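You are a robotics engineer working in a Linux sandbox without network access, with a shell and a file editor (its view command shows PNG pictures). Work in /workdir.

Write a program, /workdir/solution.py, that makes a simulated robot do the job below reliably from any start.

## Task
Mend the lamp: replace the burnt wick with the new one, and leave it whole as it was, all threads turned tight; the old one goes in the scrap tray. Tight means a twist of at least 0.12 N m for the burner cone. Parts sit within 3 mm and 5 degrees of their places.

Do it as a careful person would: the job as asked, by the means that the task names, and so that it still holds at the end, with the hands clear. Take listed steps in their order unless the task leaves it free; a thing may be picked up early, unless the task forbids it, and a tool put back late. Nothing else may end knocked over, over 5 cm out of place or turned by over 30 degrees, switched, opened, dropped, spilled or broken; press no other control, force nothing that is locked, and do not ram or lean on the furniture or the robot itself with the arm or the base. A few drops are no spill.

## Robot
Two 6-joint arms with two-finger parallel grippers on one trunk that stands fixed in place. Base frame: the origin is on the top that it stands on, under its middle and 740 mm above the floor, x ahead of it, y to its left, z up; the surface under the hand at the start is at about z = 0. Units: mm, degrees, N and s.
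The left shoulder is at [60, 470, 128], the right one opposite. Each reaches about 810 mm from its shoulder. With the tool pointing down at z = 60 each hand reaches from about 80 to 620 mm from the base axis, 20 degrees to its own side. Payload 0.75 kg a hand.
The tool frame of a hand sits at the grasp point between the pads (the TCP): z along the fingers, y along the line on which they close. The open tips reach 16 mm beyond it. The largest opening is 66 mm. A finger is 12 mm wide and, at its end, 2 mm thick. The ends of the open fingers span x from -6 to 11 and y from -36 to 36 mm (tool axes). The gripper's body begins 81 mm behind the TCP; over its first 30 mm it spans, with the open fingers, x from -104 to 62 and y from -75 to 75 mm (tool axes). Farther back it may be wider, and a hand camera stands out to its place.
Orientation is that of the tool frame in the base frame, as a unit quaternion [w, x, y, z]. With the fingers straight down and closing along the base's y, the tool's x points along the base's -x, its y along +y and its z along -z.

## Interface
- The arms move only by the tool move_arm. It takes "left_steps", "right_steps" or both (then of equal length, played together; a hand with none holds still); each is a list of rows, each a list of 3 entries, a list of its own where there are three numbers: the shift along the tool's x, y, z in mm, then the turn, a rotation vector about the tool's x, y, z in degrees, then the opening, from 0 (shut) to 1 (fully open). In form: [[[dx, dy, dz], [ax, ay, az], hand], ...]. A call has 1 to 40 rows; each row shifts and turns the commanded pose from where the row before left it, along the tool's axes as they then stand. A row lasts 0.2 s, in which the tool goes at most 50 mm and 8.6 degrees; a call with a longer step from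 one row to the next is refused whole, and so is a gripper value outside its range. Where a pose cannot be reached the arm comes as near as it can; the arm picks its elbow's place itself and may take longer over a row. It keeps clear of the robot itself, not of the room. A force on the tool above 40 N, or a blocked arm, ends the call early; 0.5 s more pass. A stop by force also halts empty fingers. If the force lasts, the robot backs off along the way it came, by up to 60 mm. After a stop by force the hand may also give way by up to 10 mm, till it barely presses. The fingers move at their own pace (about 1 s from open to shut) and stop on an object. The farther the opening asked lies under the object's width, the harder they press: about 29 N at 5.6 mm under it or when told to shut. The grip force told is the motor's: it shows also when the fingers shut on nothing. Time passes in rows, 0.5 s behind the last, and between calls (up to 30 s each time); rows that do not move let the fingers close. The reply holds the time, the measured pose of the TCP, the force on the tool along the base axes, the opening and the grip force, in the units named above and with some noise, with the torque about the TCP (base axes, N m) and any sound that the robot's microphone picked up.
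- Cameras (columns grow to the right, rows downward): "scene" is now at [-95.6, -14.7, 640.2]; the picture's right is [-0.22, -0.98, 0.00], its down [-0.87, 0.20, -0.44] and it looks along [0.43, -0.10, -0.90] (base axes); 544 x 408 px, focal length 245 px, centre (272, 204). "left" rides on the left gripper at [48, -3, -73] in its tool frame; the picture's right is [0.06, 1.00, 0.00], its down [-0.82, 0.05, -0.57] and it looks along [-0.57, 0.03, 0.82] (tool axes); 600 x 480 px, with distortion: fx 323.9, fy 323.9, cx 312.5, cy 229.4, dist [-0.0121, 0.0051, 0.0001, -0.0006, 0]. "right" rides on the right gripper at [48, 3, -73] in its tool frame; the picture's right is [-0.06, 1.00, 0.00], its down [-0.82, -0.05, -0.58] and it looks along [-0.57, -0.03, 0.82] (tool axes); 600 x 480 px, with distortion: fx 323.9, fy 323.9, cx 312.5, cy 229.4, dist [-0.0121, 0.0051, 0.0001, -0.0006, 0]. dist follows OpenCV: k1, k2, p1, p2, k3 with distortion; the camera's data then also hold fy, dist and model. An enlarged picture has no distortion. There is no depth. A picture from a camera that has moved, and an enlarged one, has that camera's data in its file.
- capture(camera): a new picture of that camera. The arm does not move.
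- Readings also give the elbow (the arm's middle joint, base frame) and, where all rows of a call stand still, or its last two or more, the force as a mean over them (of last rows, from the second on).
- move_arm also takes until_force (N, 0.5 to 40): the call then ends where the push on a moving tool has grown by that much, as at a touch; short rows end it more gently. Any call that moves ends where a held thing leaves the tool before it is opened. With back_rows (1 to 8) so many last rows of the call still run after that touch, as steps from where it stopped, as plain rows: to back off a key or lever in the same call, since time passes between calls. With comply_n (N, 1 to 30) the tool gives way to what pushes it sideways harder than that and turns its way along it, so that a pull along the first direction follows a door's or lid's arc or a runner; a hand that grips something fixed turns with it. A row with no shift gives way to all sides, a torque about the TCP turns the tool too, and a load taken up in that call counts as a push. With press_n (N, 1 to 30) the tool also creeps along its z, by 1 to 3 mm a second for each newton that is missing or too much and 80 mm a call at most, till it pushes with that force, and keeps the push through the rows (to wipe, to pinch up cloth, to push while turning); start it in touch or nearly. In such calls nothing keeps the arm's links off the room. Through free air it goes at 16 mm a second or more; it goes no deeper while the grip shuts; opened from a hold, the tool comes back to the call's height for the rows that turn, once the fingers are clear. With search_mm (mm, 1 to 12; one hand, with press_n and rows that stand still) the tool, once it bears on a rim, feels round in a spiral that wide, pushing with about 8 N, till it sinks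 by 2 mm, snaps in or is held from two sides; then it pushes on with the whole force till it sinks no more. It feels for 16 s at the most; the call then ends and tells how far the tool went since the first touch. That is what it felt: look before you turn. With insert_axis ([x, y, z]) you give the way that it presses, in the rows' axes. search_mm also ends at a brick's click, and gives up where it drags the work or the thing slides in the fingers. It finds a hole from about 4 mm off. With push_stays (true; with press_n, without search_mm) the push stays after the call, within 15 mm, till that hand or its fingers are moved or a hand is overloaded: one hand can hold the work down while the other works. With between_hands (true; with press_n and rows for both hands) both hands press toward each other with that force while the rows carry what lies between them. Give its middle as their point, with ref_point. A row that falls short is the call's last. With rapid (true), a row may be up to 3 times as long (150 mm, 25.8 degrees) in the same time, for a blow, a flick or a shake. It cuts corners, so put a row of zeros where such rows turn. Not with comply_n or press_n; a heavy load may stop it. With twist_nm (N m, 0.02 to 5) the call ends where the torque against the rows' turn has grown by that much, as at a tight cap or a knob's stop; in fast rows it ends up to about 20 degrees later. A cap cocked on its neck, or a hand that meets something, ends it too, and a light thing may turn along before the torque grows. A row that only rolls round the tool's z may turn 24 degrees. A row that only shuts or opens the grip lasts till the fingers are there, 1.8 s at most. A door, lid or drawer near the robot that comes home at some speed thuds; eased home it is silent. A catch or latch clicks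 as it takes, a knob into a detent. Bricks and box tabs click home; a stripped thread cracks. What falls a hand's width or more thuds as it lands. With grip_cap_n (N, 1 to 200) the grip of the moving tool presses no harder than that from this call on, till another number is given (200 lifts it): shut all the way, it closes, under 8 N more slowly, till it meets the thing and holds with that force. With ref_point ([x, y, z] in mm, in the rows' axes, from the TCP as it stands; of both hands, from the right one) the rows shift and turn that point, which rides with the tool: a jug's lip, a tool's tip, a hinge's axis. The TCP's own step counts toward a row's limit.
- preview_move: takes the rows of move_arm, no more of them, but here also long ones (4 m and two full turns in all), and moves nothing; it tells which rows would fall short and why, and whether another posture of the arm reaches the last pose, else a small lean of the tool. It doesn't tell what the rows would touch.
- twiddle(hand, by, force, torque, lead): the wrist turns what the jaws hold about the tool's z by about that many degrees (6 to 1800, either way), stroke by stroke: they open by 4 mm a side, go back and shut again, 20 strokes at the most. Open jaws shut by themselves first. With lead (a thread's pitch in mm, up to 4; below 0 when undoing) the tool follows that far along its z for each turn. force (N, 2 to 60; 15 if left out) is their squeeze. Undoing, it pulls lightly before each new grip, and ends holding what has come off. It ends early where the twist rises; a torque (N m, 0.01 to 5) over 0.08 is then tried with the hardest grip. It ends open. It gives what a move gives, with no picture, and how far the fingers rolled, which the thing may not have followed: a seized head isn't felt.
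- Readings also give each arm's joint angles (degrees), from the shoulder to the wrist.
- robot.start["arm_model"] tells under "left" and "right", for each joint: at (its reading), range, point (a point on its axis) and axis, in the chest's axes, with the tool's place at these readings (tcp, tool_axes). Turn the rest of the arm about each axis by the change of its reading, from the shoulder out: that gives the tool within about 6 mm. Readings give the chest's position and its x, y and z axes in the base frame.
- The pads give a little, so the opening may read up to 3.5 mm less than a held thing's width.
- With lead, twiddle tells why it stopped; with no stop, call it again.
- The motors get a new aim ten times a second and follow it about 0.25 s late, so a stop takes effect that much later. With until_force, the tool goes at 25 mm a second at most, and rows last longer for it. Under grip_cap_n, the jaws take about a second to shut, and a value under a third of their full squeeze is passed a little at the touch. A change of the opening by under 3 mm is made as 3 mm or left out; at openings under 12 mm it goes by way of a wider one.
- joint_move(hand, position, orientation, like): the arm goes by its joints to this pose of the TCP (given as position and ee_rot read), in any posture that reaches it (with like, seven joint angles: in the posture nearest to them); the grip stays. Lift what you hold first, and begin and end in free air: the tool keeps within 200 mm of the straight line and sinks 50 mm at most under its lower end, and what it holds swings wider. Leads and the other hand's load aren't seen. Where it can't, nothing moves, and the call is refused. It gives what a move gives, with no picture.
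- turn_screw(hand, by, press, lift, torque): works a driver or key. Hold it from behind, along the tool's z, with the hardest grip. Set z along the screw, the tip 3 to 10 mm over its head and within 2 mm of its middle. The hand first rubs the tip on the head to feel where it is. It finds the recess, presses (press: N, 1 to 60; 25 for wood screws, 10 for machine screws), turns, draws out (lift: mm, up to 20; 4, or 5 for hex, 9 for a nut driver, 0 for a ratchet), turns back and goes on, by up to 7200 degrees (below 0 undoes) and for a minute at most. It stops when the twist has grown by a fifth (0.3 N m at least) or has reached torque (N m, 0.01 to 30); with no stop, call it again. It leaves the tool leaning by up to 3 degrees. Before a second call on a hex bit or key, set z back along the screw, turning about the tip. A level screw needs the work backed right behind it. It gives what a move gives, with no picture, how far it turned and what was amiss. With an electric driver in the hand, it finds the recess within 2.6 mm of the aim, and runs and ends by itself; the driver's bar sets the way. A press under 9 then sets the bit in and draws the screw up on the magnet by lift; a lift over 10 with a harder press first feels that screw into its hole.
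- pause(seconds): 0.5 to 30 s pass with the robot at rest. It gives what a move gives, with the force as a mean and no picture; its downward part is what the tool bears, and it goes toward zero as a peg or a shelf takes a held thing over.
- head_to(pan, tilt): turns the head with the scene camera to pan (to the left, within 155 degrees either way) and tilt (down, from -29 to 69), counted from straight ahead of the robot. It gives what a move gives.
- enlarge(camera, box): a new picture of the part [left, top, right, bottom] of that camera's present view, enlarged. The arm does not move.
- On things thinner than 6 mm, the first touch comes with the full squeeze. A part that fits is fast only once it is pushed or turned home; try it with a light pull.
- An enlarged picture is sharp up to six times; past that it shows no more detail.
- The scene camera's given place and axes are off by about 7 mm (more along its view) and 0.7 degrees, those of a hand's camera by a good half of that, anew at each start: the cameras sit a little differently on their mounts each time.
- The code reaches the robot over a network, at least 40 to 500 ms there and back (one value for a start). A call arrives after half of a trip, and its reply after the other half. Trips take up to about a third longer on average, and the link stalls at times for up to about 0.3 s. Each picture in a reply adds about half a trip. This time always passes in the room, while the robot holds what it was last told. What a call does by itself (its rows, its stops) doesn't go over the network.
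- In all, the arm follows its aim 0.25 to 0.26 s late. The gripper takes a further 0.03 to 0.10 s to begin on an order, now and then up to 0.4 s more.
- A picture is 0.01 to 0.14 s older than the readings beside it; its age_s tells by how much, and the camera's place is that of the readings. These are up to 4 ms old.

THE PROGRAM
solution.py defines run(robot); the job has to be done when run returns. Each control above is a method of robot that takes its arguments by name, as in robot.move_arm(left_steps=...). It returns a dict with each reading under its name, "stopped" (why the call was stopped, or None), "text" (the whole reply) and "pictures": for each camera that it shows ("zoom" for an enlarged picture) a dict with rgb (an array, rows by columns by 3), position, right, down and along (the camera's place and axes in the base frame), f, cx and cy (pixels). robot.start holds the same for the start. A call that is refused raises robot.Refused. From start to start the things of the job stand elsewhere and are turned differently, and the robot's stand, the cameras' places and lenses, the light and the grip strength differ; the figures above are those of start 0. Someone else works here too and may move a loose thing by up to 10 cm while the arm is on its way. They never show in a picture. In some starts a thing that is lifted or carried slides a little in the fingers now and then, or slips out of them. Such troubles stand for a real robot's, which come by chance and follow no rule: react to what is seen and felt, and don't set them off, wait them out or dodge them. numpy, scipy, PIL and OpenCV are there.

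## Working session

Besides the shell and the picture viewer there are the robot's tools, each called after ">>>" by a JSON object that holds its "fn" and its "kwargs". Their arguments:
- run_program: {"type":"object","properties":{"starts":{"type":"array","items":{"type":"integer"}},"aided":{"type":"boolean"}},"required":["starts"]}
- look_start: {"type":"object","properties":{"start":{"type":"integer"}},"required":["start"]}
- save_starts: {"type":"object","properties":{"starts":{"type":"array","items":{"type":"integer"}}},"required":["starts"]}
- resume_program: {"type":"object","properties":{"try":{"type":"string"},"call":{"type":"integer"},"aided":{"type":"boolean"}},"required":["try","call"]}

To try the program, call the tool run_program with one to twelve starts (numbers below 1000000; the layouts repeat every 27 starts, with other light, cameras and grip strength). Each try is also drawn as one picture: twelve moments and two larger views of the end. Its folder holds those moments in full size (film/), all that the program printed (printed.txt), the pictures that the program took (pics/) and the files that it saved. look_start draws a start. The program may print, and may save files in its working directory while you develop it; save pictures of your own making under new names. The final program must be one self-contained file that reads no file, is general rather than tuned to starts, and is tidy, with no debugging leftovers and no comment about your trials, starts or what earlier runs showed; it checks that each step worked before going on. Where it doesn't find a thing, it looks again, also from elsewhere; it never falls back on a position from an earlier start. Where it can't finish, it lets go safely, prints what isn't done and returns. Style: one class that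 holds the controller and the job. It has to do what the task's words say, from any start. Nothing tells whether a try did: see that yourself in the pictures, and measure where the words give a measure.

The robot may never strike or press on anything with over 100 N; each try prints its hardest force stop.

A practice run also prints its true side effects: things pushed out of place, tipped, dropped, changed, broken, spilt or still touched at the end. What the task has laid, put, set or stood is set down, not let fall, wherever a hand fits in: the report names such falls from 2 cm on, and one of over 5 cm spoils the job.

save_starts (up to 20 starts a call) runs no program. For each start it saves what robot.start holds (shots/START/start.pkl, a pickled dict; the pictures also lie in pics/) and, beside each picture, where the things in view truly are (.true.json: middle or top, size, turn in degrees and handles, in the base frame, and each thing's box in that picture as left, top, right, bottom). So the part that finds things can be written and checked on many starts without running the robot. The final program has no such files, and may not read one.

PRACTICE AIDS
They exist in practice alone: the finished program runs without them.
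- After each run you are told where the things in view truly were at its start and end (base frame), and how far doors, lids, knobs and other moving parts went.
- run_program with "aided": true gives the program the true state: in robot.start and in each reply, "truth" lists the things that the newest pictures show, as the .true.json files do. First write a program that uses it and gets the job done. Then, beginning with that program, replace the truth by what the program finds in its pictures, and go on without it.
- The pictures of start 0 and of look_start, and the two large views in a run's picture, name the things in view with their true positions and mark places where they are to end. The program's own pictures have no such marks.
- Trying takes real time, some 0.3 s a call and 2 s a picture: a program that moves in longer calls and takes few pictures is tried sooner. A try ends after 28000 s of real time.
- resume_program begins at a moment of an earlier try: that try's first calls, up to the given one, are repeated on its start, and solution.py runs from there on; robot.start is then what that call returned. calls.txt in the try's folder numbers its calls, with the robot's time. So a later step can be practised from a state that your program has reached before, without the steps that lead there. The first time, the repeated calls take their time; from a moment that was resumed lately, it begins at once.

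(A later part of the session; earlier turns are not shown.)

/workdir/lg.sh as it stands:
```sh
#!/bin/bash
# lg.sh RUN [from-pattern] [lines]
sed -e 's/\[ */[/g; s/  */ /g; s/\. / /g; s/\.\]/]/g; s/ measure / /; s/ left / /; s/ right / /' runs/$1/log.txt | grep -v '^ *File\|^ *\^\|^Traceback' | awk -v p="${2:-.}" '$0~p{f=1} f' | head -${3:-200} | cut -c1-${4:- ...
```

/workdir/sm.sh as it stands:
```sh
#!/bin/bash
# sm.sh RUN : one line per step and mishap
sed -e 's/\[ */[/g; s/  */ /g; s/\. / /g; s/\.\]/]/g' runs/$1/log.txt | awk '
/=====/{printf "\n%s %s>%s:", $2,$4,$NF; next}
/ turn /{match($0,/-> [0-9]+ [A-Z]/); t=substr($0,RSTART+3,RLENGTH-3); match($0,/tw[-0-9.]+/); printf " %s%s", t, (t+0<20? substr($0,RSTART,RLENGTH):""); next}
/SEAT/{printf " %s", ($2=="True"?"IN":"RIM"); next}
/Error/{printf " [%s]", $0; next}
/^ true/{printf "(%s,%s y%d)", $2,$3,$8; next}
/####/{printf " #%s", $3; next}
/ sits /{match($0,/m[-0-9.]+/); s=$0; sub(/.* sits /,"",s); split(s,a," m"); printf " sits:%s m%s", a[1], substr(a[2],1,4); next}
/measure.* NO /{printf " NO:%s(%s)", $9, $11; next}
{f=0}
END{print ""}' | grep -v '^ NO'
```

```bash
cd /workdir && python3 an5.py 032 | cut -c1-200 | head -50; echo; python3 an5.py 031 | cut -c1-200| head -30
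```

```text
break 18 sink pct [-3.6 -3.5 -3.3 -1.8 -0.8 -0.5] tot [-3.6 -3.5 -3.3 -1.8 -0.8 -0.5] z [141.5 141.6 141.7 143.1 145.3] yaw [ 0.    5.6  16.64 18.  ] xy [0.5 3.1 6.5 7.3]
undo 42 sink pct [-2.5 -2.2 -2.  -1.4 -0.6 -0.3] tot [-2.5 -2.2 -2.  -1.4 -0.6 -0.3] z [144.  144.2 144.6 145.5 147.1] yaw [0.   0.   1.18 2.  ] xy [0.  1.  1.4 1.4]
on 27 sink pct [-0.8 -0.8 -0.6 -0.4 -0.1 -0. ] tot [-0.8 -0.8 -0.6 -0.4 -0.1 -0. ] z [144.  144.3 144.6 146.1 148.1] yaw [ 1.    2.4   7.32 12.  ] xy [1.  3.1 3.7 4.2]
tight 27 sink pct [-2.2 -2.2 -2.  -1.2 -0.4 -0.2] tot [-7.7 -6.8 -5.  -2.5 -0.7 -0.6] z [137.7 138.6 139.7 143.1 146. ] yaw [0. 1. 2. 2.] xy [0. 0. 1. 1.]
032_start14 a-38 p6 sink -3.6 tot -3.6 z 142.6 yaw 14 xy 5 w 32.7 31.7
032_start17 a7 p5 sink -2.2 tot -3.9 z 141.6 yaw 0 xy 0 w 33.0 33.1
032_start17 a7 p5 sink -2.2 tot -6.0 z 139.4 yaw 0 xy 0 w 33.0 32.5
032_start17 a6 p5 sink -1.7 tot -7.7 z 137.7 yaw 0 xy 0 w 33.0 32.1
032_start17 a9 p5 sink -1.9 tot -2.7 z 143.6 yaw 0 xy 0 w 33.1 32.7
032_start17 a6 p5 sink -1.6 tot -4.3 z 142.0 yaw 0 xy 0 w 33.1 32.1
032_start17 a6 p5 sink -0.5 tot -4.8 z 141.5 yaw -2 xy 0 w 33.1 32.2
032_start2 a12 p3 sink -0.0 tot -0.0 z 145.9 yaw -12 xy 1 w 33.1 33.1
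032_start2 a5 p5 sink -1.0 tot -2.8 z 143.1 yaw 0 xy 0 w 33.1 32.0
032_start21 a-40 p6 sink -3.1 tot -3.1 z 141.5 yaw 0 xy 1 w 33.0 32.3
032_start23 a-40 p6 sink -3.2 tot -3.2 z 141.7 yaw 0 xy 0 w 32.8 32.8
032_start25 a-38 p6 sink -3.4 tot -3.4 z 143.2 yaw 18 xy 7 w 32.3 31.4
032_start5 a-40 p6 sink -3.3 tot -3.3 z 141.7 yaw 2 xy 2 w 33.0 32.2
032_start5 a-39 p6 sink -2.6 tot -2.6 z 142.9 yaw 0 xy 1 w 33.0 32.3
032_start5 a9 p5 sink -2.0 tot -2.5 z 141.9 yaw 0 xy 0 w 33.0 32.8
032_start5 a7 p5 sink -1.1 tot -3.6 z 140.8 yaw 0 xy 0 w 33.0 32.3
032_start5 a6 p5 sink -1.2 tot -4.8 z 139.6 yaw 0 xy 0 w 33.0 31.5
032_start7 a6 p5 sink -1.8 tot -3.6 z 141.5 yaw 0 xy 0 w 33.0 32.3
032_start7 a5 p5 sink -1.2 tot -4.7 z 140.3 yaw 1 xy 0 w 33.0 31.9
032_start7 a6 p5 sink -0.6 tot -5.3 z 139.7 yaw 0 xy 0 w 33.0 32.1
032_start9 a-40 p6 sink -2.7 tot -2.7 z 142.8 yaw 1 xy 1 w 32.9 32.5
032_start9 a279 p3 sink -0.4 tot -0.4 z 147.7 yaw -3 xy 4 w 32.9 32.9

break 12 sink pct [-3.2 -3.1 -2.8 -1.7 -0.5 -0.3] tot [-3.2 -3.1 -2.8 -1.7 -0.5 -0.3] z [142.2 142.2 142.4 143.6 146.4] yaw [0.  0.9 1.  1. ] xy [0.  1.4 2.8 3.2]
undo 36 sink pct [-3.4 -2.8 -2.3 -1.2 -0.6 -0.5] tot [-3.4 -2.8 -2.3 -1.2 -0.6 -0.5] z [144.4 144.4 144.9 147.4 149.6] yaw [0.  0.  2.2 5. ] xy [0.  0.5 2.6 3.6]
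on 37 sink pct [-2.1 -1.8 -1.3 -0.4 -0.   0.2] tot [-2.1 -1.8 -1.3 -0.4 -0.   0.2] z [143.  143.1 144.6 145.7 148.7] yaw [0. 2. 3. 3.] xy [1.  2.5 3.2 3.6]
tight 37 sink pct [-2.8 -2.2 -1.7 -1.2 -0.4 -0.1] tot [-7.2 -7.  -5.1 -2.5 -1.1 -0.2] z [138.6 138.7 140.1 142.9 145.3] yaw [0.   1.   1.28 2.  ] xy [0.  1.  1.1 1.4]
031_start104 a-40 p6 sink -2.8 tot -2.8 z 143.2 yaw 1 xy 1 w 32.6 32.6
031_start104 a-299 p3 sink -1.2 tot -1.2 z 147.0 yaw 5 xy 4 w 32.2 32.2
031_start104 a-299 p3 sink -3.4 tot -3.4 z 145.0 yaw 0 xy 0 w 32.6 32.2
031_start104 a8 p5 sink -1.6 tot -3.6 z 141.5 yaw 0 xy 0 w 32.6 32.2
031_start105 a7 p5 sink -1.2 tot -3.0 z 141.6 yaw 1 xy 0 w 32.8 32.1
031_start105 a6 p5 sink -0.6 tot -3.5 z 141.0 yaw -1 xy 0 w 32.8 32.1
031_start14 a-40 p6 sink -3.2 tot -3.2 z 142.2 yaw 0 xy 1 w 33.0 32.3
031_start14 a7 p5 sink -1.3 tot -2.9 z 142.1 yaw 0 xy 0 w 32.7 32.7
031_start14 a6 p5 sink -0.8 tot -3.7 z 141.3 yaw 0 xy 0 w 32.7 32.7
031_start14 a6 p5 sink -1.3 tot -4.9 z 140.0 yaw 0 xy 0 w 32.7 31.7
031_start2 a6 p5 sink -1.3 tot -3.3 z 142.1 yaw 1 xy 0 w 32.8 32.0
031_start3 a6 p5 sink -1.4 tot -2.7 z 142.6 yaw 0 xy 1 w 33.0 32.5
031_start4 a-40 p6 sink -2.7 tot -2.7 z 142.4 yaw 0 xy 0 w 32.7 32.7
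031_start4 a-299 p3 sink -2.6 tot -2.6 z 144.4 yaw 0 xy 0 w 32.7 32.4
031_start4 a6 p5 sink -0.4 tot -2.5 z 143.0 yaw 0 xy 0 w 32.4 32.1
031_start5 a-41 p6 sink -2.8 tot -2.8 z 142.8 yaw 1 xy 1 w 33.0 32.2
031_start5 a8 p5 sink -2.8 tot -3.2 z 142.9 yaw 0 xy 0 w 33.0 32.5
031_start5 a6 p5 sink -1.6 tot -4.8 z 141.3 yaw 0 xy 0 w 33.0 32.5
031_start5 a6 p5 sink -1.4 tot -6.1 z 139.9 yaw 0 xy 0 w 33.0 32.2
031_start5 a6 p5 sink -1.1 tot -7.2 z 138.8 yaw 1 xy 0 w 33.0 32.2
031_start7 a7 p5 sink -1.8 tot -3.7 z 141.2 yaw 0 xy 0 w 33.0 32.3
031_start7 a6 p5 sink -0.6 tot -4.2 z 140.6 yaw 0 xy 0 w 33.0 32.3
031_start9 a-40 p6 sink -2.7 tot -2.7 z 142.4 yaw 0 xy 0 w 32.9 32.5
031_start9 a6 p5 sink -1.7 tot -3.5 z 142.1 yaw 0 xy 0 w 32.9 32.9
031_start9 a7 p5 sink -1.9 tot -5.4 z 140.2 yaw 1 xy 0 w 32.9 32.5
031_start9 a5 p5 sink -1.6 tot -6.9 z 138.6 yaw 1 xy 1 w 32.9 31.8
```

```bash
cd /workdir && ./sm.sh 032_start25 | cut -c1-500; echo; ./sm.sh 032_start14 | cut -c1-500; echo; ./sm.sh 032_start2 | cut -c1-500; cat forced.py; cat exp_d.py
```

```text
c13 shade>table:
c43 chimney>table:
c69 cone>table: 40 T([168,215] y-101) 298 T([168,216] y-101) 299 T([169,217] y-99) 172 T([168,217] y-99) #cone sits:cone True m0.66 38 T([161,219] y-81) 39 T([161,219] y-81) 300 T([161,219] y-81) 299 T([162,220] y-81) 133 T([162,220] y-81)
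c248 burnt>tray:
c280 new>lamp:
% ',>place): [ raise RuntimeError(f"no hand can get at the {name}")] [RuntimeError: no hand can get at the new wick]

c13 shade>table:
c42 chimney>table:
c70 cone>table: 40 T([84,154] y-84) 300 T([83,154] y-83) 299 T([83,154] y-83) 171 T([83,154] y-83) #cone sits:cone True m0.68 38 T([80,158] y-69) 39 T([80,158] y-69) 299 T([80,158] y-69) 299 T([80,158] y-69) 135 T([80,158] y-69)
c261 burnt>tray:
c290 new>lamp: IN sits:new wick True m0.49
c339 cone>lamp: #cone sits:cone False m0.16
% ',>place): [ raise RuntimeError(f"no hand can get at the {name}")] [RuntimeError: no hand can get at the cone]

c13 shade>table:
c43 chimney>table:
c74 cone>table: 40 T([104,140] y-147) 299 T([104,140] y-147) 299 T([104,140] y-147) 171 T([103,141] y-147)
c164 burnt>tray:
c195 new>lamp: IN sits:new wick True m0.41
c241 cone>lamp: #cone sits:cone False m0.13 IN 280 T([102,142] y-147) 279 T([102,143] y-148)  161 F([102,143] y-148) 9 Ttw0.19([102,143] y-148) 6 Ttw0.22([102,143] y-148) 7 Ttw0.17([102,143] y-148) 7 Ttw0.09([102,143] y-148)  12 Ftw-0.27([101,144] y-160) 9 Ttw-0.05([101,144] y-159) 5 Ttw0.32([101,144] y-159) sits:cone True m0.47
c478 chimney>lamp: #chimney sits:chimney False m0.17 IN sits:chimney True m0.44
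c559 shade>lamp: IN sits:shade True m0.78
FORCED = {(213, 139): [5, 6], (104, 139): [5, 6], (160, 154): [4, 6], (76, 189): [4, 6], (75, 218): [5, 6], (101, 147): [4, 5], (83, 153): [2, 5], (138, 105): [2, 6], (121, 164): [3, 5], (229, 91): [3, 6], (168, 216): [2, 7], (150, 156): [5, 7]}
class Dropper(Dev):
    def bring(self, name, place):
        self.step = name, place
        return super().bring(name, place)

    def squeeze(self, hand, name):
        super().squeeze(hand, name)
        self.level = self.tool(hand)[0][2] + self.rng.uniform(35, 90)

    def follow(self, hand, path, *a, **k):
        name = self.held(hand)
        if name and self.step in self.todo and self.step[0] == name:
            rows = np.flatnonzero(self.tool(hand, np.array(path))[0][:, 2] > self.level)
            if len(rows):
                self.todo.remove(self.step)
                super().follow(hand, path[:rows[0] + 1], *a, rest=0)
                say('  DROP', name, 'at', self.tool(hand)[0]); print('DROP', *self.step)
                self.robot.move_arm(**{hand + '_steps': [[[0, 0, 0], [0, 0, 0], (PARTS[name].width + 8) / 66]] * 3})
                self.fingers(hand, 0)
        return super().follow(hand, path, *a, **k)

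    def examine(self, name):
        r = super().examine(name)
        say('  EXAMINE', name, r, name in self.things and (self.middle(name), self.pose(name)[1][:, 2]), self.true_of(name)); return r


def run(robot):
    m = Dropper(robot)
    m.rng = np.random.default_rng(int(robot.start['pictures']['scene']['rgb'].sum()))
    m.todo = [STEPS[k] for k in FORCED[tuple(int(round(v)) for v in m.robot.truth['blue lamp base']['centre'][:2])]]
    try:
        m.mend()
        print('finished', m.stamp())
    except Exception as e:
        say(traceback.format_exc()); print('FAILED', m.stamp(), repr(e))
    finally:
        m.dump()
```

```bash
cd /workdir && ./lg.sh 032_start25 'new wick.*lamp|=====.*new' 40 220 | tail -42; ls runs/032_start25; grep -n 'put\|park\|set_down' runs/032_start25/log.txt | head -20 | cut -c1-200
```

```text
===== c280 t631 new wick lamp
 try: action(*a)
 ~~~~~~^^^^
 return super().bring(name, place)
 ~~~~~~~~~~~~~^^^^^^^^^^^^^
 self.checkpoint('%s>%s' % (name.replace(' ', ''), place)); say('=====', self.stamp(), name, place); return super().bring(name, place)
 ~~~~~~~~~~~~~^^^^^^^^^^^^^
 self.make_room(name, wanted)
 ~~~~~~~~~~~~~~^^^^^^^^^^^^^^
 raise RuntimeError(f"no hand can get at the {name}")
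RuntimeError: no hand can get at the new wick

 c282 t639 move*1 tcp [87.7 -127.6 254 ] err [1.1 2.5 13.4] F [-3.2, 22.9, -10.0] Tz -0.01 w 65.9 q [-83 32 42 -13 76 19]
 c284 t646 travel tcp [228.2 412.5 358.1] err [-0.9 4.1 -1.9] F [6.6, -3.6, 6.6] Tz -0.02 w 65.9 q [-17 -28 91 -3 117 -0]
calls.txt
film
film.png
log.pkl
log.txt
pics
printed.txt
solution.py
```

```bash
cd /workdir && cat dbg.py | head -120; cat src/d_plan.py
```

```text
import pickle, copy, time, traceback, functools
np.set_printoptions(precision=1, suppress=True, linewidth=200)
LOG = open('log.txt', 'w')
def say(*a):
    print(*a, file=LOG, flush=True)


class Spy:
    def __init__(self, robot):
        self.robot, self.start, self.Refused = robot, robot.start, robot.Refused
        self.log, self.shots, self.truth = [('start', {}, self.lean(robot.start))], 0, {}
        self.note(robot.start)

    @staticmethod
    def lean(r):
        d = dict(r)
        d['pictures'] = {c: {a: b for a, b in p.items() if a != 'rgb'} for c, p in r.get('pictures', {}).items()}
        d.pop('arm_model', None)
        return d

    def note(self, r):
        for t in r.get('truth') or []:
            if 'centre' in t: self.truth[t['name']] = t

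    def __getattr__(self, name):
        def call(**kw):
            r = getattr(self.robot, name)(**kw)
            self.log.append((name, kw, self.lean(r)))
            self.note(r)
            self.shots += bool(r.get('pictures'))
            if r.get('stopped') or name not in ('move_arm', 'capture', 'enlarge') or 'out of reach' in r['text'] or 'sound' in r['text'].lower():
                say('   !! call', len(self.log) - 1, name, '|', r.get('stopped'), '|', ' '.join(l for l in r['text'].splitlines() if not l.startswith(('left_', 'right_', 'chest', 'head', 'clock')))[:300])
            return r
        return call


TRUE = {'lamp': 'blue lamp base', 'cone': 'burner cone', 'chimney': 'glass chimney', 'shade': 'lamp shade', 'tray': 'scrap tray'}
class Dev(LampMender):
    KEEP = ('state', 'covariance', 'slot', 'things', 'shapes', 'joints', 'on_lamp', 'lamp_hand')

    def __init__(self, robot):
        self.records = []
        super().__init__(Spy(robot))

    def stamp(self):
        return 'c%d t%.0f' % (len(self.robot.log) - 1, self.reading['clock'])

    def view_of(self, camera, picture):
        view = super().view_of(camera, picture)
        view.shot = self.robot.shots
        self.record(view, 'snap', ())
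        return view

    def record(self, view, what, args):
        d = {k: copy.deepcopy(getattr(self, k)) for k in self.KEEP}
        d['reading'] = Spy.lean(self.reading)
        self.records.append(dict(self=d, shot=view.shot, camera=view.camera, what=what, args=args, call=len(self.robot.log) - 1, truth=dict(self.robot.truth)))

    def true_of(self, name):
        t = self.robot.truth.get(TRUE.get(name, name))
        return 'true %s z%.0f tilt %s yaw %s' % (np.array(t['centre'][:2]), t['foot_top_z'][0], t['tilt'], t['yaw']) if t else ''

    def best_fit(self, *a):
        self.last_fit = super().best_fit(*a); return self.last_fit

    def sits(self, view, name):
        self.record(view, 'sits', (name,)); r = super().sits(view, name); f = self.last_fit
        say('     ', self.stamp(), 'shot', view.shot, 'sits', name, r, f and 'm%.2f q%.2f s%.0f d%s' % (f.merit, f.quality, f.strain, (f.state - self.state)[self.slot[name]]), self.true_of(name), '|', self.true_of('lamp')); return r

    def in_tray(self, hand, name):
        r = super().in_tray(hand, name); say('      in_tray', r, self.true_of(name)); return r

    def attempt(self, action, *a):
        def logged(*a):
            try: action(*a)
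            except Exception: say(traceback.format_exc()); raise
        return super().attempt(logged, *a)

    def recover(self, name):
        say('  #### recover', name); return super().recover(name)

    def seat(self, hand, name, *a):
        self.checkpoint('seat_' + name.replace(' ', '')); r = super().seat(hand, name, *a); self.checkpoint('seated_' + name.replace(' ', '')); say('    SEAT', r); return r

    def measure(self, view, name, *a, **k):
        self.record(view, 'measure', (name, a, k))
        self.last_fit = None
        before = self.local_pose(name)[0].copy() if name in self.things else 0
        ok = super().measure(view, name, *a, **k)
        f = self.last_fit
        extra = ''
        if name in self.things:
            extra = '%s d%s' % (self.where(name), self.local_pose(name)[0] - before)
            if self.things[name].hand: extra += ' inhand %s rot %s' % (self.local_pose(name)[0], self.state[self.slot[name]][3:5])
        say('     ', self.stamp(), 'shot', view.shot, 'rec', len(self.records) - 1, view.camera, 'measure', name, 'ok' if ok else 'NO', f and ('m%.2f q%.2f s%.0f' % (f.merit, f.quality, f.strain)), extra, self.true_of(name))
        return ok

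    def search(self, views, name, *a, **k):
        t = time.time()
        found = super().search(views, name, *a, **k)
        say('     search', name, '%.0fs' % (time.time() - t), [(round(s, 2), p[0].round().tolist()) for s, p in found[:4]])
        return found

    def tell(self, hand, tag, aim=None):
        p, R = self.tool(hand)
        r = self.reading
        say('   ', self.stamp(), tag, hand, 'tcp', p, '' if aim is None else 'err %s' % (p - aim), 'F', r[hand + '_contact_force'], 'Tz', r[hand + '_ft_torque'][2], 'w', r[hand + '_grip_width'], 'q', self.joints[hand].round())

    def move(self, hand, point, *a, **k):
        n = len(self.robot.log); r = super().move(hand, point, *a, **k); self.tell(hand, 'move*%d' % (len(self.robot.log) - n), point); return r

    def travel(self, hand, goal):
        super().travel(hand, goal); self.tell(hand, 'travel', self.tool(hand, goal)[0])

    def feel_down(self, hand, point, *a):
        self.feeling = point
        try: return super().feel_down(hand, point, *a)
        finally: self.feeling = None

    def follow(self, hand, *a, **k):

    # ---------------------------------------------------------------- planning

    def hand_points(self, hand, opening):
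        """Points on the fingers, the gripper's body and what it holds, in the tool frame."""
        points = [(x, side * (opening / 2 + y), 16.7 - depth)
                  for depth, side in product((0, 6, 14, 24, 36, 50, 65, 80), (1, -1))
                  for x, y in product((-2 - 0.17 * depth, 9 + 0.23 * depth), (0, 2 + 0.3 * depth))]
        for x, y, z in product(np.linspace(-104, 62, 7), np.linspace(-75, 75, 7), (-81, -111, -160)):
            if z == -81 or abs(y) == 75 or abs(x + 21) == 83:
                rounded = 110 / max(np.hypot(x, y), 110)
                points.append((x * rounded, y * rounded, z))
        if self.held(hand):
            point, axes = self.local_pose(self.held(hand))
            points += [point + axes @ (r * np.cos(angle), r * np.sin(angle), z)
                       for r, z in self.bands(self.held(hand))[0].reshape(-1, 2)[::3]
                       for angle in np.radians(np.arange(0, 360, 45))]
        return np.array(points)

    def distance(self, name, points):
        """About how far points are from a thing; below zero inside it or under an overhang."""
        point, axes = self.pose(name)
        x, y, z = np.moveaxis((points - point) @ axes, -1, 0)
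        if name in FACES:
            half, (y0, z0), (y1, z1), _ = FACES[name][0]
            above = ((z - z0) * (y1 - y0) - (y - y0) * (z1 - z0)) / np.hypot(y1 - y0, z1 - z0)
            return np.max([np.abs(x) - half, y0 - y, y - y1, z - z1, above], axis=0)
        radius, nearest = np.hypot(x, y), np.inf
        for r0, z0, r1, z1 in self.bands(name)[0]:
            if z1 > z0:
                nearest = np.minimum(nearest, np.maximum(radius - max(r0, r1), np.maximum(-z, z - z1)))
        return nearest

    def room(self, points, ignore=()):
        """How far points are from the robot's trunk and from all that stands on the table."""
        x, y, z = np.moveaxis(points, -1, 0)
        gaps = [np.hypot(x - MAST_TOP[0] * z / MAST_TOP[2], y) - 25, np.maximum(np.hypot(x, y) - 55, z - 105)]
        gaps += [np.maximum(np.hypot(x - at[0], y - at[1]) - 110, z - at[2]) for at in self.shoulder.values()]
        gaps += [self.distance(name, points) for name, thing in self.things.items() if not thing.hand and name not in ignore]
        return np.min(gaps, axis=0)

    def clearance(self, hand, joints, opening, ignore=()):
        """Least room round the arm, its hand and its load, for arrays of joint readings.

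        The table counts for the gripper's body, and for all of the hand unless it is ignored.
        """
        elbow, wrist, point, axes = self.links(hand, joints + self.offsets(hand))
        own = self.hand_points(hand, opening)
        points = point[..., None, :] + own @ np.swapaxes(axes, -1, -2)
        share = np.linspace(0, 1, 7)[:, None]
        arm = np.concatenate([elbow[..., None, :] + share * (end - elbow)[..., None, :]
                              for end in (wrist, (elbow + self.shoulder[hand]) / 2)], axis=-2)
        low = points[..., own[:, 2] < -80 if "table" in ignore else slice(None), 2]
        return np.min([self.room(points, ignore).min(-1), self.room(arm, ignore).min(-1) - 45, low.min(-1)], axis=0)

    def choose(self, hand, points, axes, rises, opening, ignore, costs=0.0):
        """Cost and index of the best of some tool poses, from which the tool must also rise so far."""
        joints = self.joints_for(hand, points[:, None] + np.outer(rises, UP), axes[:, None])
        slack = np.minimum(joints - JOINT_LOW, JOINT_HIGH - joints)
        cramped = np.maximum(1 - slack / (20, 8, 45, 40, 8, 20), 0) ** 2
        costs = costs + 4 * cramped.sum(-1).max(-1) + np.abs(joints[:, 0]) @ (0, 0, 0, 0.01, 0, 0.003)
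        costs = np.where(self.within_range(joints).all(1), costs, np.inf)
        best = np.inf, 0
        for index in np.argsort(costs):
            if costs[index] >= best[0]:
                break
            room = self.clearance(hand, joints[index], opening, ignore).min()
            if room > 3:
                best = min(best, (costs[index] + 5 * max(1 - room / 25, 0) ** 2, index))
        return best

    def travel(self, hand, goal):
        """Go to joint readings by the quickest way that keeps clear of everything."""
        start, detours = self.joints[hand], []
        for joints in (start, goal):
            point, axes = self.tool(hand, joints)
            raised = self.joints_for(hand, point + np.outer((30, 70, 120, 180, 250), UP), axes)
            drawn_in = [np.r_[joints[0], arm, joints[5]] for arm in ((-27, 90, 0, 117), (-5, 70, 0, 115))]
            swung = [np.r_[share * joints[0], joints[1:]] for share in (1.15, 0.88, 0.72)]
            detours.append([joints, *raised[self.within_range(raised)], *drawn_in, *swung])
        ways = [self.through([start, first, second, goal]) for first, second in product(*detours)]
        best = np.inf, None
        for path in sorted(ways, key=len):
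            if len(path) < best[0]:
                room = self.clearance(hand, np.vstack([start, path]), self.width(hand))
                points = self.tool(hand, np.vstack([start, path]))[0]
                wanted = np.min([room[end] + 0.3 * np.linalg.norm(points - points[end], axis=1) for end in (0, -1)], axis=0)
                if room.min() > min(room[0], room[-1], 10) - 3:
                    best = min(best, (len(path) + 2 * np.max(np.minimum(wanted, 30) - room), path), key=lambda way: way[0])
        if best[1] is None:
            raise RuntimeError(f"the {hand} hand finds no clear way")
        if not self.follow(hand, best[1]):
            raise LookupError("lamp", f"or something else has stopped the {hand} hand")

    def through(self, corners):
        """Joint readings, row by row, along straight legs between corners."""
        legs = [a + np.outer(self.easing(np.abs((b - a) / JOINT_PACE).max()), b - a)
                for a, b in zip(corners, corners[1:]) if np.abs(b - a).max() > 1e-6]
        return np.vstack(legs or corners[-1:])

    def go(self, hand, point, axes):
        """Travel to a true pose, after the other arm has got out of the way."""
        for other in set(HANDS) - {hand}:
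            self.stow(other)
        self.travel(hand, self.joints_for(hand, point, axes))

    def lookout(self, hand, inward, reach=180, height=360):
        """Joint readings for looking over the table from a waist turned inward by so much."""
        heading = -inward if hand == "left" else inward
        point = self.shoulder[hand] * (1, 1, 0) + self.about(2, heading) @ (reach, 0, height)
        return self.joints_for(hand, point, self.pointing_down(heading))

    def stow(self, hand):
        if abs(self.tool(hand)[0][1]) < 380 or self.tool(hand)[0][2] < 300:
            self.travel(hand, self.lookout(hand, 20))
```

```bash
cd /workdir && grep -n "measure\|=====" runs/032_start25/log.txt | sed -e 's/\[ */[/g; s/  */ /g' | grep -v "lamp ok" | cut -c1-200 | tail -42; grep -n "=====" -B14 runs/032_start25/log.txt | tail -18 | cut -c1-220
```

```text
12: c13 t19 shot 5 rec 13 right measure lamp NO m0.37 q0.39 s7 [166.1 218. -0. ] d[0. 0. 0.] true [168. 216.] z0 tilt 0 yaw -101.0
13: c13 t19 shot 4 rec 14 right measure lamp NO m0.23 q0.26 s13 [166.1 218. -0. ] d[0. 0. 0.] true [168. 216.] z0 tilt 0 yaw -101.0
14: c13 t19 shot 1 rec 15 left measure lamp NO m0.43 q0.47 s11 [166.1 218. -0. ] d[0. 0. 0.] true [168. 216.] z0 tilt 0 yaw -101.0
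16: c13 t19 shot 1 rec 16 left measure leaflet NO m0.22 q0.28 s3 [415.4 474.7 0. ] d[0. 0. 0.] true [396. 444.] z0 tilt 0 yaw -77.0
17: c13 t19 shot 4 rec 17 right measure leaflet ok m0.65 q0.74 s4 [423.4 500.7 0. ] d[8. 26. 0.] true [396. 444.] z0 tilt 0 yaw -77.0
18: c13 t19 shot 6 rec 18 scene measure leaflet NO m0.24 q0.37 s36 [423.4 500.7 0. ] d[0. 0. 0.] true [396. 444.] z0 tilt 0 yaw -77.0
19: c13 t19 shot 5 rec 19 right measure leaflet ok m0.51 q0.66 s9 [426.2 500.4 -0. ] d[2.7 -0.3 -0. ] true [396. 444.] z0 tilt 0 yaw -77.0
20: c13 t19 shot 2 rec 20 left measure leaflet NO None [426.2 500.4 -0. ] d[0. 0. 0.] true [396. 444.] z0 tilt 0 yaw -77.0
21: c13 t19 shot 3 rec 21 left measure leaflet NO None [426.2 500.4 -0. ] d[0. 0. 0.] true [396. 444.] z0 tilt 0 yaw -77.0
23: c13 t19 shot 5 rec 22 right measure tray ok m0.59 q0.61 s6 [53.2 -216.2 -0. ] d[-7.2 9.4 -0. ] true [65. -239.] z0 tilt 0 yaw -110.0
24: c13 t19 shot 3 rec 23 left measure tray NO m0.38 q0.41 s9 [53.2 -216.2 -0. ] d[0. 0. 0.] true [65. -239.] z0 tilt 0 yaw -110.0
25: c13 t19 shot 6 rec 24 scene measure tray NO m0.41 q0.45 s11 [53.2 -216.2 -0. ] d[0. 0. 0.] true [65. -239.] z0 tilt 0 yaw -110.0
26: c13 t19 shot 4 rec 25 right measure tray NO m0.41 q0.48 s24 [53.2 -216.2 -0. ] d[0. 0. 0.] true [65. -239.] z0 tilt 0 yaw -110.0
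27: c13 t19 shot 2 rec 26 left measure tray NO m0.28 q0.60 s16 [53.2 -216.2 -0. ] d[0. 0. 0.] true [65. -239.] z0 tilt 0 yaw -110.0
28: c13 t19 shot 1 rec 27 left measure tray NO None [53.2 -216.2 -0. ] d[0. 0. 0.] true [65. -239.] z0 tilt 0 yaw -110.0
30: c13 t19 shot 5 rec 28 right measure block NO m0.34 q0.38 s11 [107. -70.8 -0. ] d[0. 0. 0.] 
31: c13 t19 shot 6 rec 29 scene measure block ok m0.71 q0.71 s1 [107. -70.8 -0. ] d[0. -0. -0.] 
32: c13 t19 shot 3 rec 30 left measure block ok m0.54 q0.59 s20 [108.6 -66.2 -0. ] d[1.6 4.6 -0. ] 
33: c13 t19 shot 4 rec 31 right measure block NO m0.34 q0.64 s46 [108.6 -66.2 -0. ] d[0. 0. 0.] 
34: c13 t19 shot 2 rec 32 left measure block ok m0.53 q0.63 s3 [108.7 -65.9 -0. ] d[0.1 0.2 -0. ] 
35: c13 t19 shot 1 rec 33 left measure block NO m0.26 q0.51 s7 [108.7 -65.9 -0. ] d[0. 0. 0.] 
37: c13 t19 shot 5 rec 34 right measure new wick ok m0.54 q0.54 s0 [118.9 -78.2 -0. ] d[-0.1 -0.1 -0. ] true [125. -105.] z0 tilt 0 yaw -44.0
38: c13 t19 shot 6 rec 35 scene measure new wick NO m0.38 q0.53 s50 [118.9 -78.2 -0. ] d[0. 0. 0.] true [125. -105.] z0 tilt 0 yaw -44.0
39: c13 t19 shot 3 rec 36 left measure new wick NO m0.34 q0.48 s46 [118.9 -78.2 -0. ] d[0. 0. 0.] true [125. -105.] z0 tilt 0 yaw -44.0
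40: c13 t19 shot 4 rec 37 right measure new wick NO None [118.9 -78.2 -0. ] d[0. 0. 0.] true [125. -105.] z0 tilt 0 yaw -44.0
41: c13 t19 shot 2 rec 38 left measure new wick NO m0.30 q0.46 s57 [118.9 -78.2 -0. ] d[0. 0. 0.] true [125. -105.] z0 tilt 0 yaw -44.0
42: c13 t19 shot 1 rec 39 left measure new wick NO m0.07 q0.10 s3 [118.9 -78.2 -0. ] d[0. 0. 0.] true [125. -105.] z0 tilt 0 yaw -44.0
43:===== c13 t19 shade table
83: c31 t96 shot 10 rec 47 left measure shade ok m0.69 q0.69 s0 [318.4 140.6 43.9] d[-0.1 0. 0.2] inhand [1.3 0. 79.2] rot [0.1 -0.2] true [319. 139.] z43 tilt 1 yaw -86.0
93: c43 t114 shot 11 rec 49 left measure shade ok m0.79 q0.79 s0 [320.7 139.1 -0. ] d[-0.3 0.7 -0. ] true [322. 137.] z0 tilt 0 yaw -86.0
94:===== c43 t114 chimney table
132: c57 t152 shot 15 rec 57 left measure chimney ok m0.41 q0.41 s0 [18. 160.2 44.8] d[-0.5 0.1 -0.2] inhand [2. 0.1 116.1] rot [0. -0.2] true [17. 159.] z44 tilt 0 yaw -126.0
142: c69 t170 shot 16 rec 59 left measure chimney ok m0.43 q0.44 s1 [21.4 160.5 -0. ] d[0.1 2.4 -0. ] true [21. 158.] z0 tilt 0 yaw -125.0
143:===== c69 t170 cone table
309: c237 t557 shot 42 rec 92 left measure cone ok m0.50 q0.51 s1 [157.6 39.7 45.8] d[-0.5 -0. -0.9] inhand [0.1 -0. 28. ] rot [0.2 -1.1] true [157. 38.] z43 tilt 0 yaw 48.0
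318: c248 t574 shot 43 rec 94 left measure cone ok m0.67 q0.67 s0 [160.3 40.5 0. ] d[-0. 0.5 0. ] true [160. 38.] z0 tilt 0 yaw 49.0
319:===== c248 t574 burnt wick tray
332: c265 t604 shot 47 rec 102 left measure burnt wick ok m0.39 q0.63 s0 [75.8 -134.5 118.6] d[-0.1 0. -0.2] inhand [0.7 0. 44.4] rot [0.1 -0.1] true [78. -124.] z112 tilt 30 yaw -108.0
333: c266 t604 shot 48 rec 104 left measure tray ok m0.52 q0.52 s2 [58.5 -236.1 -0. ] d[5.1 1.9 0. ] true [65. -239.] z0 tilt 0 yaw -110.0
346: c280 t631 shot 49 rec 106 left measure tray ok m0.52 q0.52 s0 [58.4 -237.4 -0. ] d[-0.2 -1.3 0. ] true [65. -239.] z0 tilt 0 yaw -110.0
349:===== c280 t631 new wick lamp
358: self.checkpoint('%s>%s' % (name.replace(' ', ''), place)); say('=====', self.stamp(), name, place); return super().bring(name, place)
341-    c273 t619   feel -4.8 left tcp [  56.5 -231.7   41.1] err [-1.9 -0.4 -0.7] F [0.4, 21.6, 1.2] Tz 0.04 w 10.9 q [-89.  56.  42.  -2.  43.  -3.]
342-    c274 t620   feel -7.3 left tcp [  56.4 -231.9   41.2] err [-2.1 -0.6 -0.7] F [0.6, 24.5, 2.0] Tz -0.03 w 10.9 q [-89.  56.  43.  -2.  43.  -3.]
343-    relax: F [0.6, 24.5, 2.0] Tz -0.03 moved [ 0.9 -0.5  3.2]
344-    c277 t626 move*1 left tcp [  56.6 -234.4   95.7] err [-0.4 -1.8  0.9] F [0.2, -1.4, -3.5] Tz 0.01 w 27.8 q [-89.  56.  32.  -2.  54.  -3.]
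345-    c279 t631 travel left tcp [  85.7 -130.8  149.8] err [-0.8  1.  -7.3] F [2.3, -22.2, 0.3] Tz 0.04 w 65.9 q [-83.  32.  63. -14.  58.  23.]
346-      c280 t631 shot 49 rec 106 left measure tray ok m0.52 q0.52 s0 [  58.4 -237.4   -0. ] d[-0.2 -1.3  0. ] true [  65. -239.] z0 tilt 0 yaw -110.0
347-     search burnt wick 1s [(np.float64(0.77), [56.0, -243.0, 15.0]), (np.float64(0.69), [62.0, -231.0, 15.0]), (np.float64(0.46), [57.0, -189.0, 15.0]), (np.float64(0.44), [64.0, -206.0, 15.0])]
348-      in_tray True true [  62. -219.] z-2 tilt 97 yaw 158.0
349:===== c280 t631 new wick lamp
350-Traceback (most recent call last):
351-  File "solution.py", line 1554, in logged
352-    try: action(*a)
353-         ~~~~~~^^^^
354-  File "solution.py", line 1649, in bring
355-    return super().bring(name, place)
356-           ~~~~~~~~~~~~~^^^^^^^^^^^^^
357-  File "solution.py", line 1624, in bring
358:    self.checkpoint('%s>%s' % (name.replace(' ', ''), place)); say('=====', self.stamp(), name, place); return super().bring(name, place)
```

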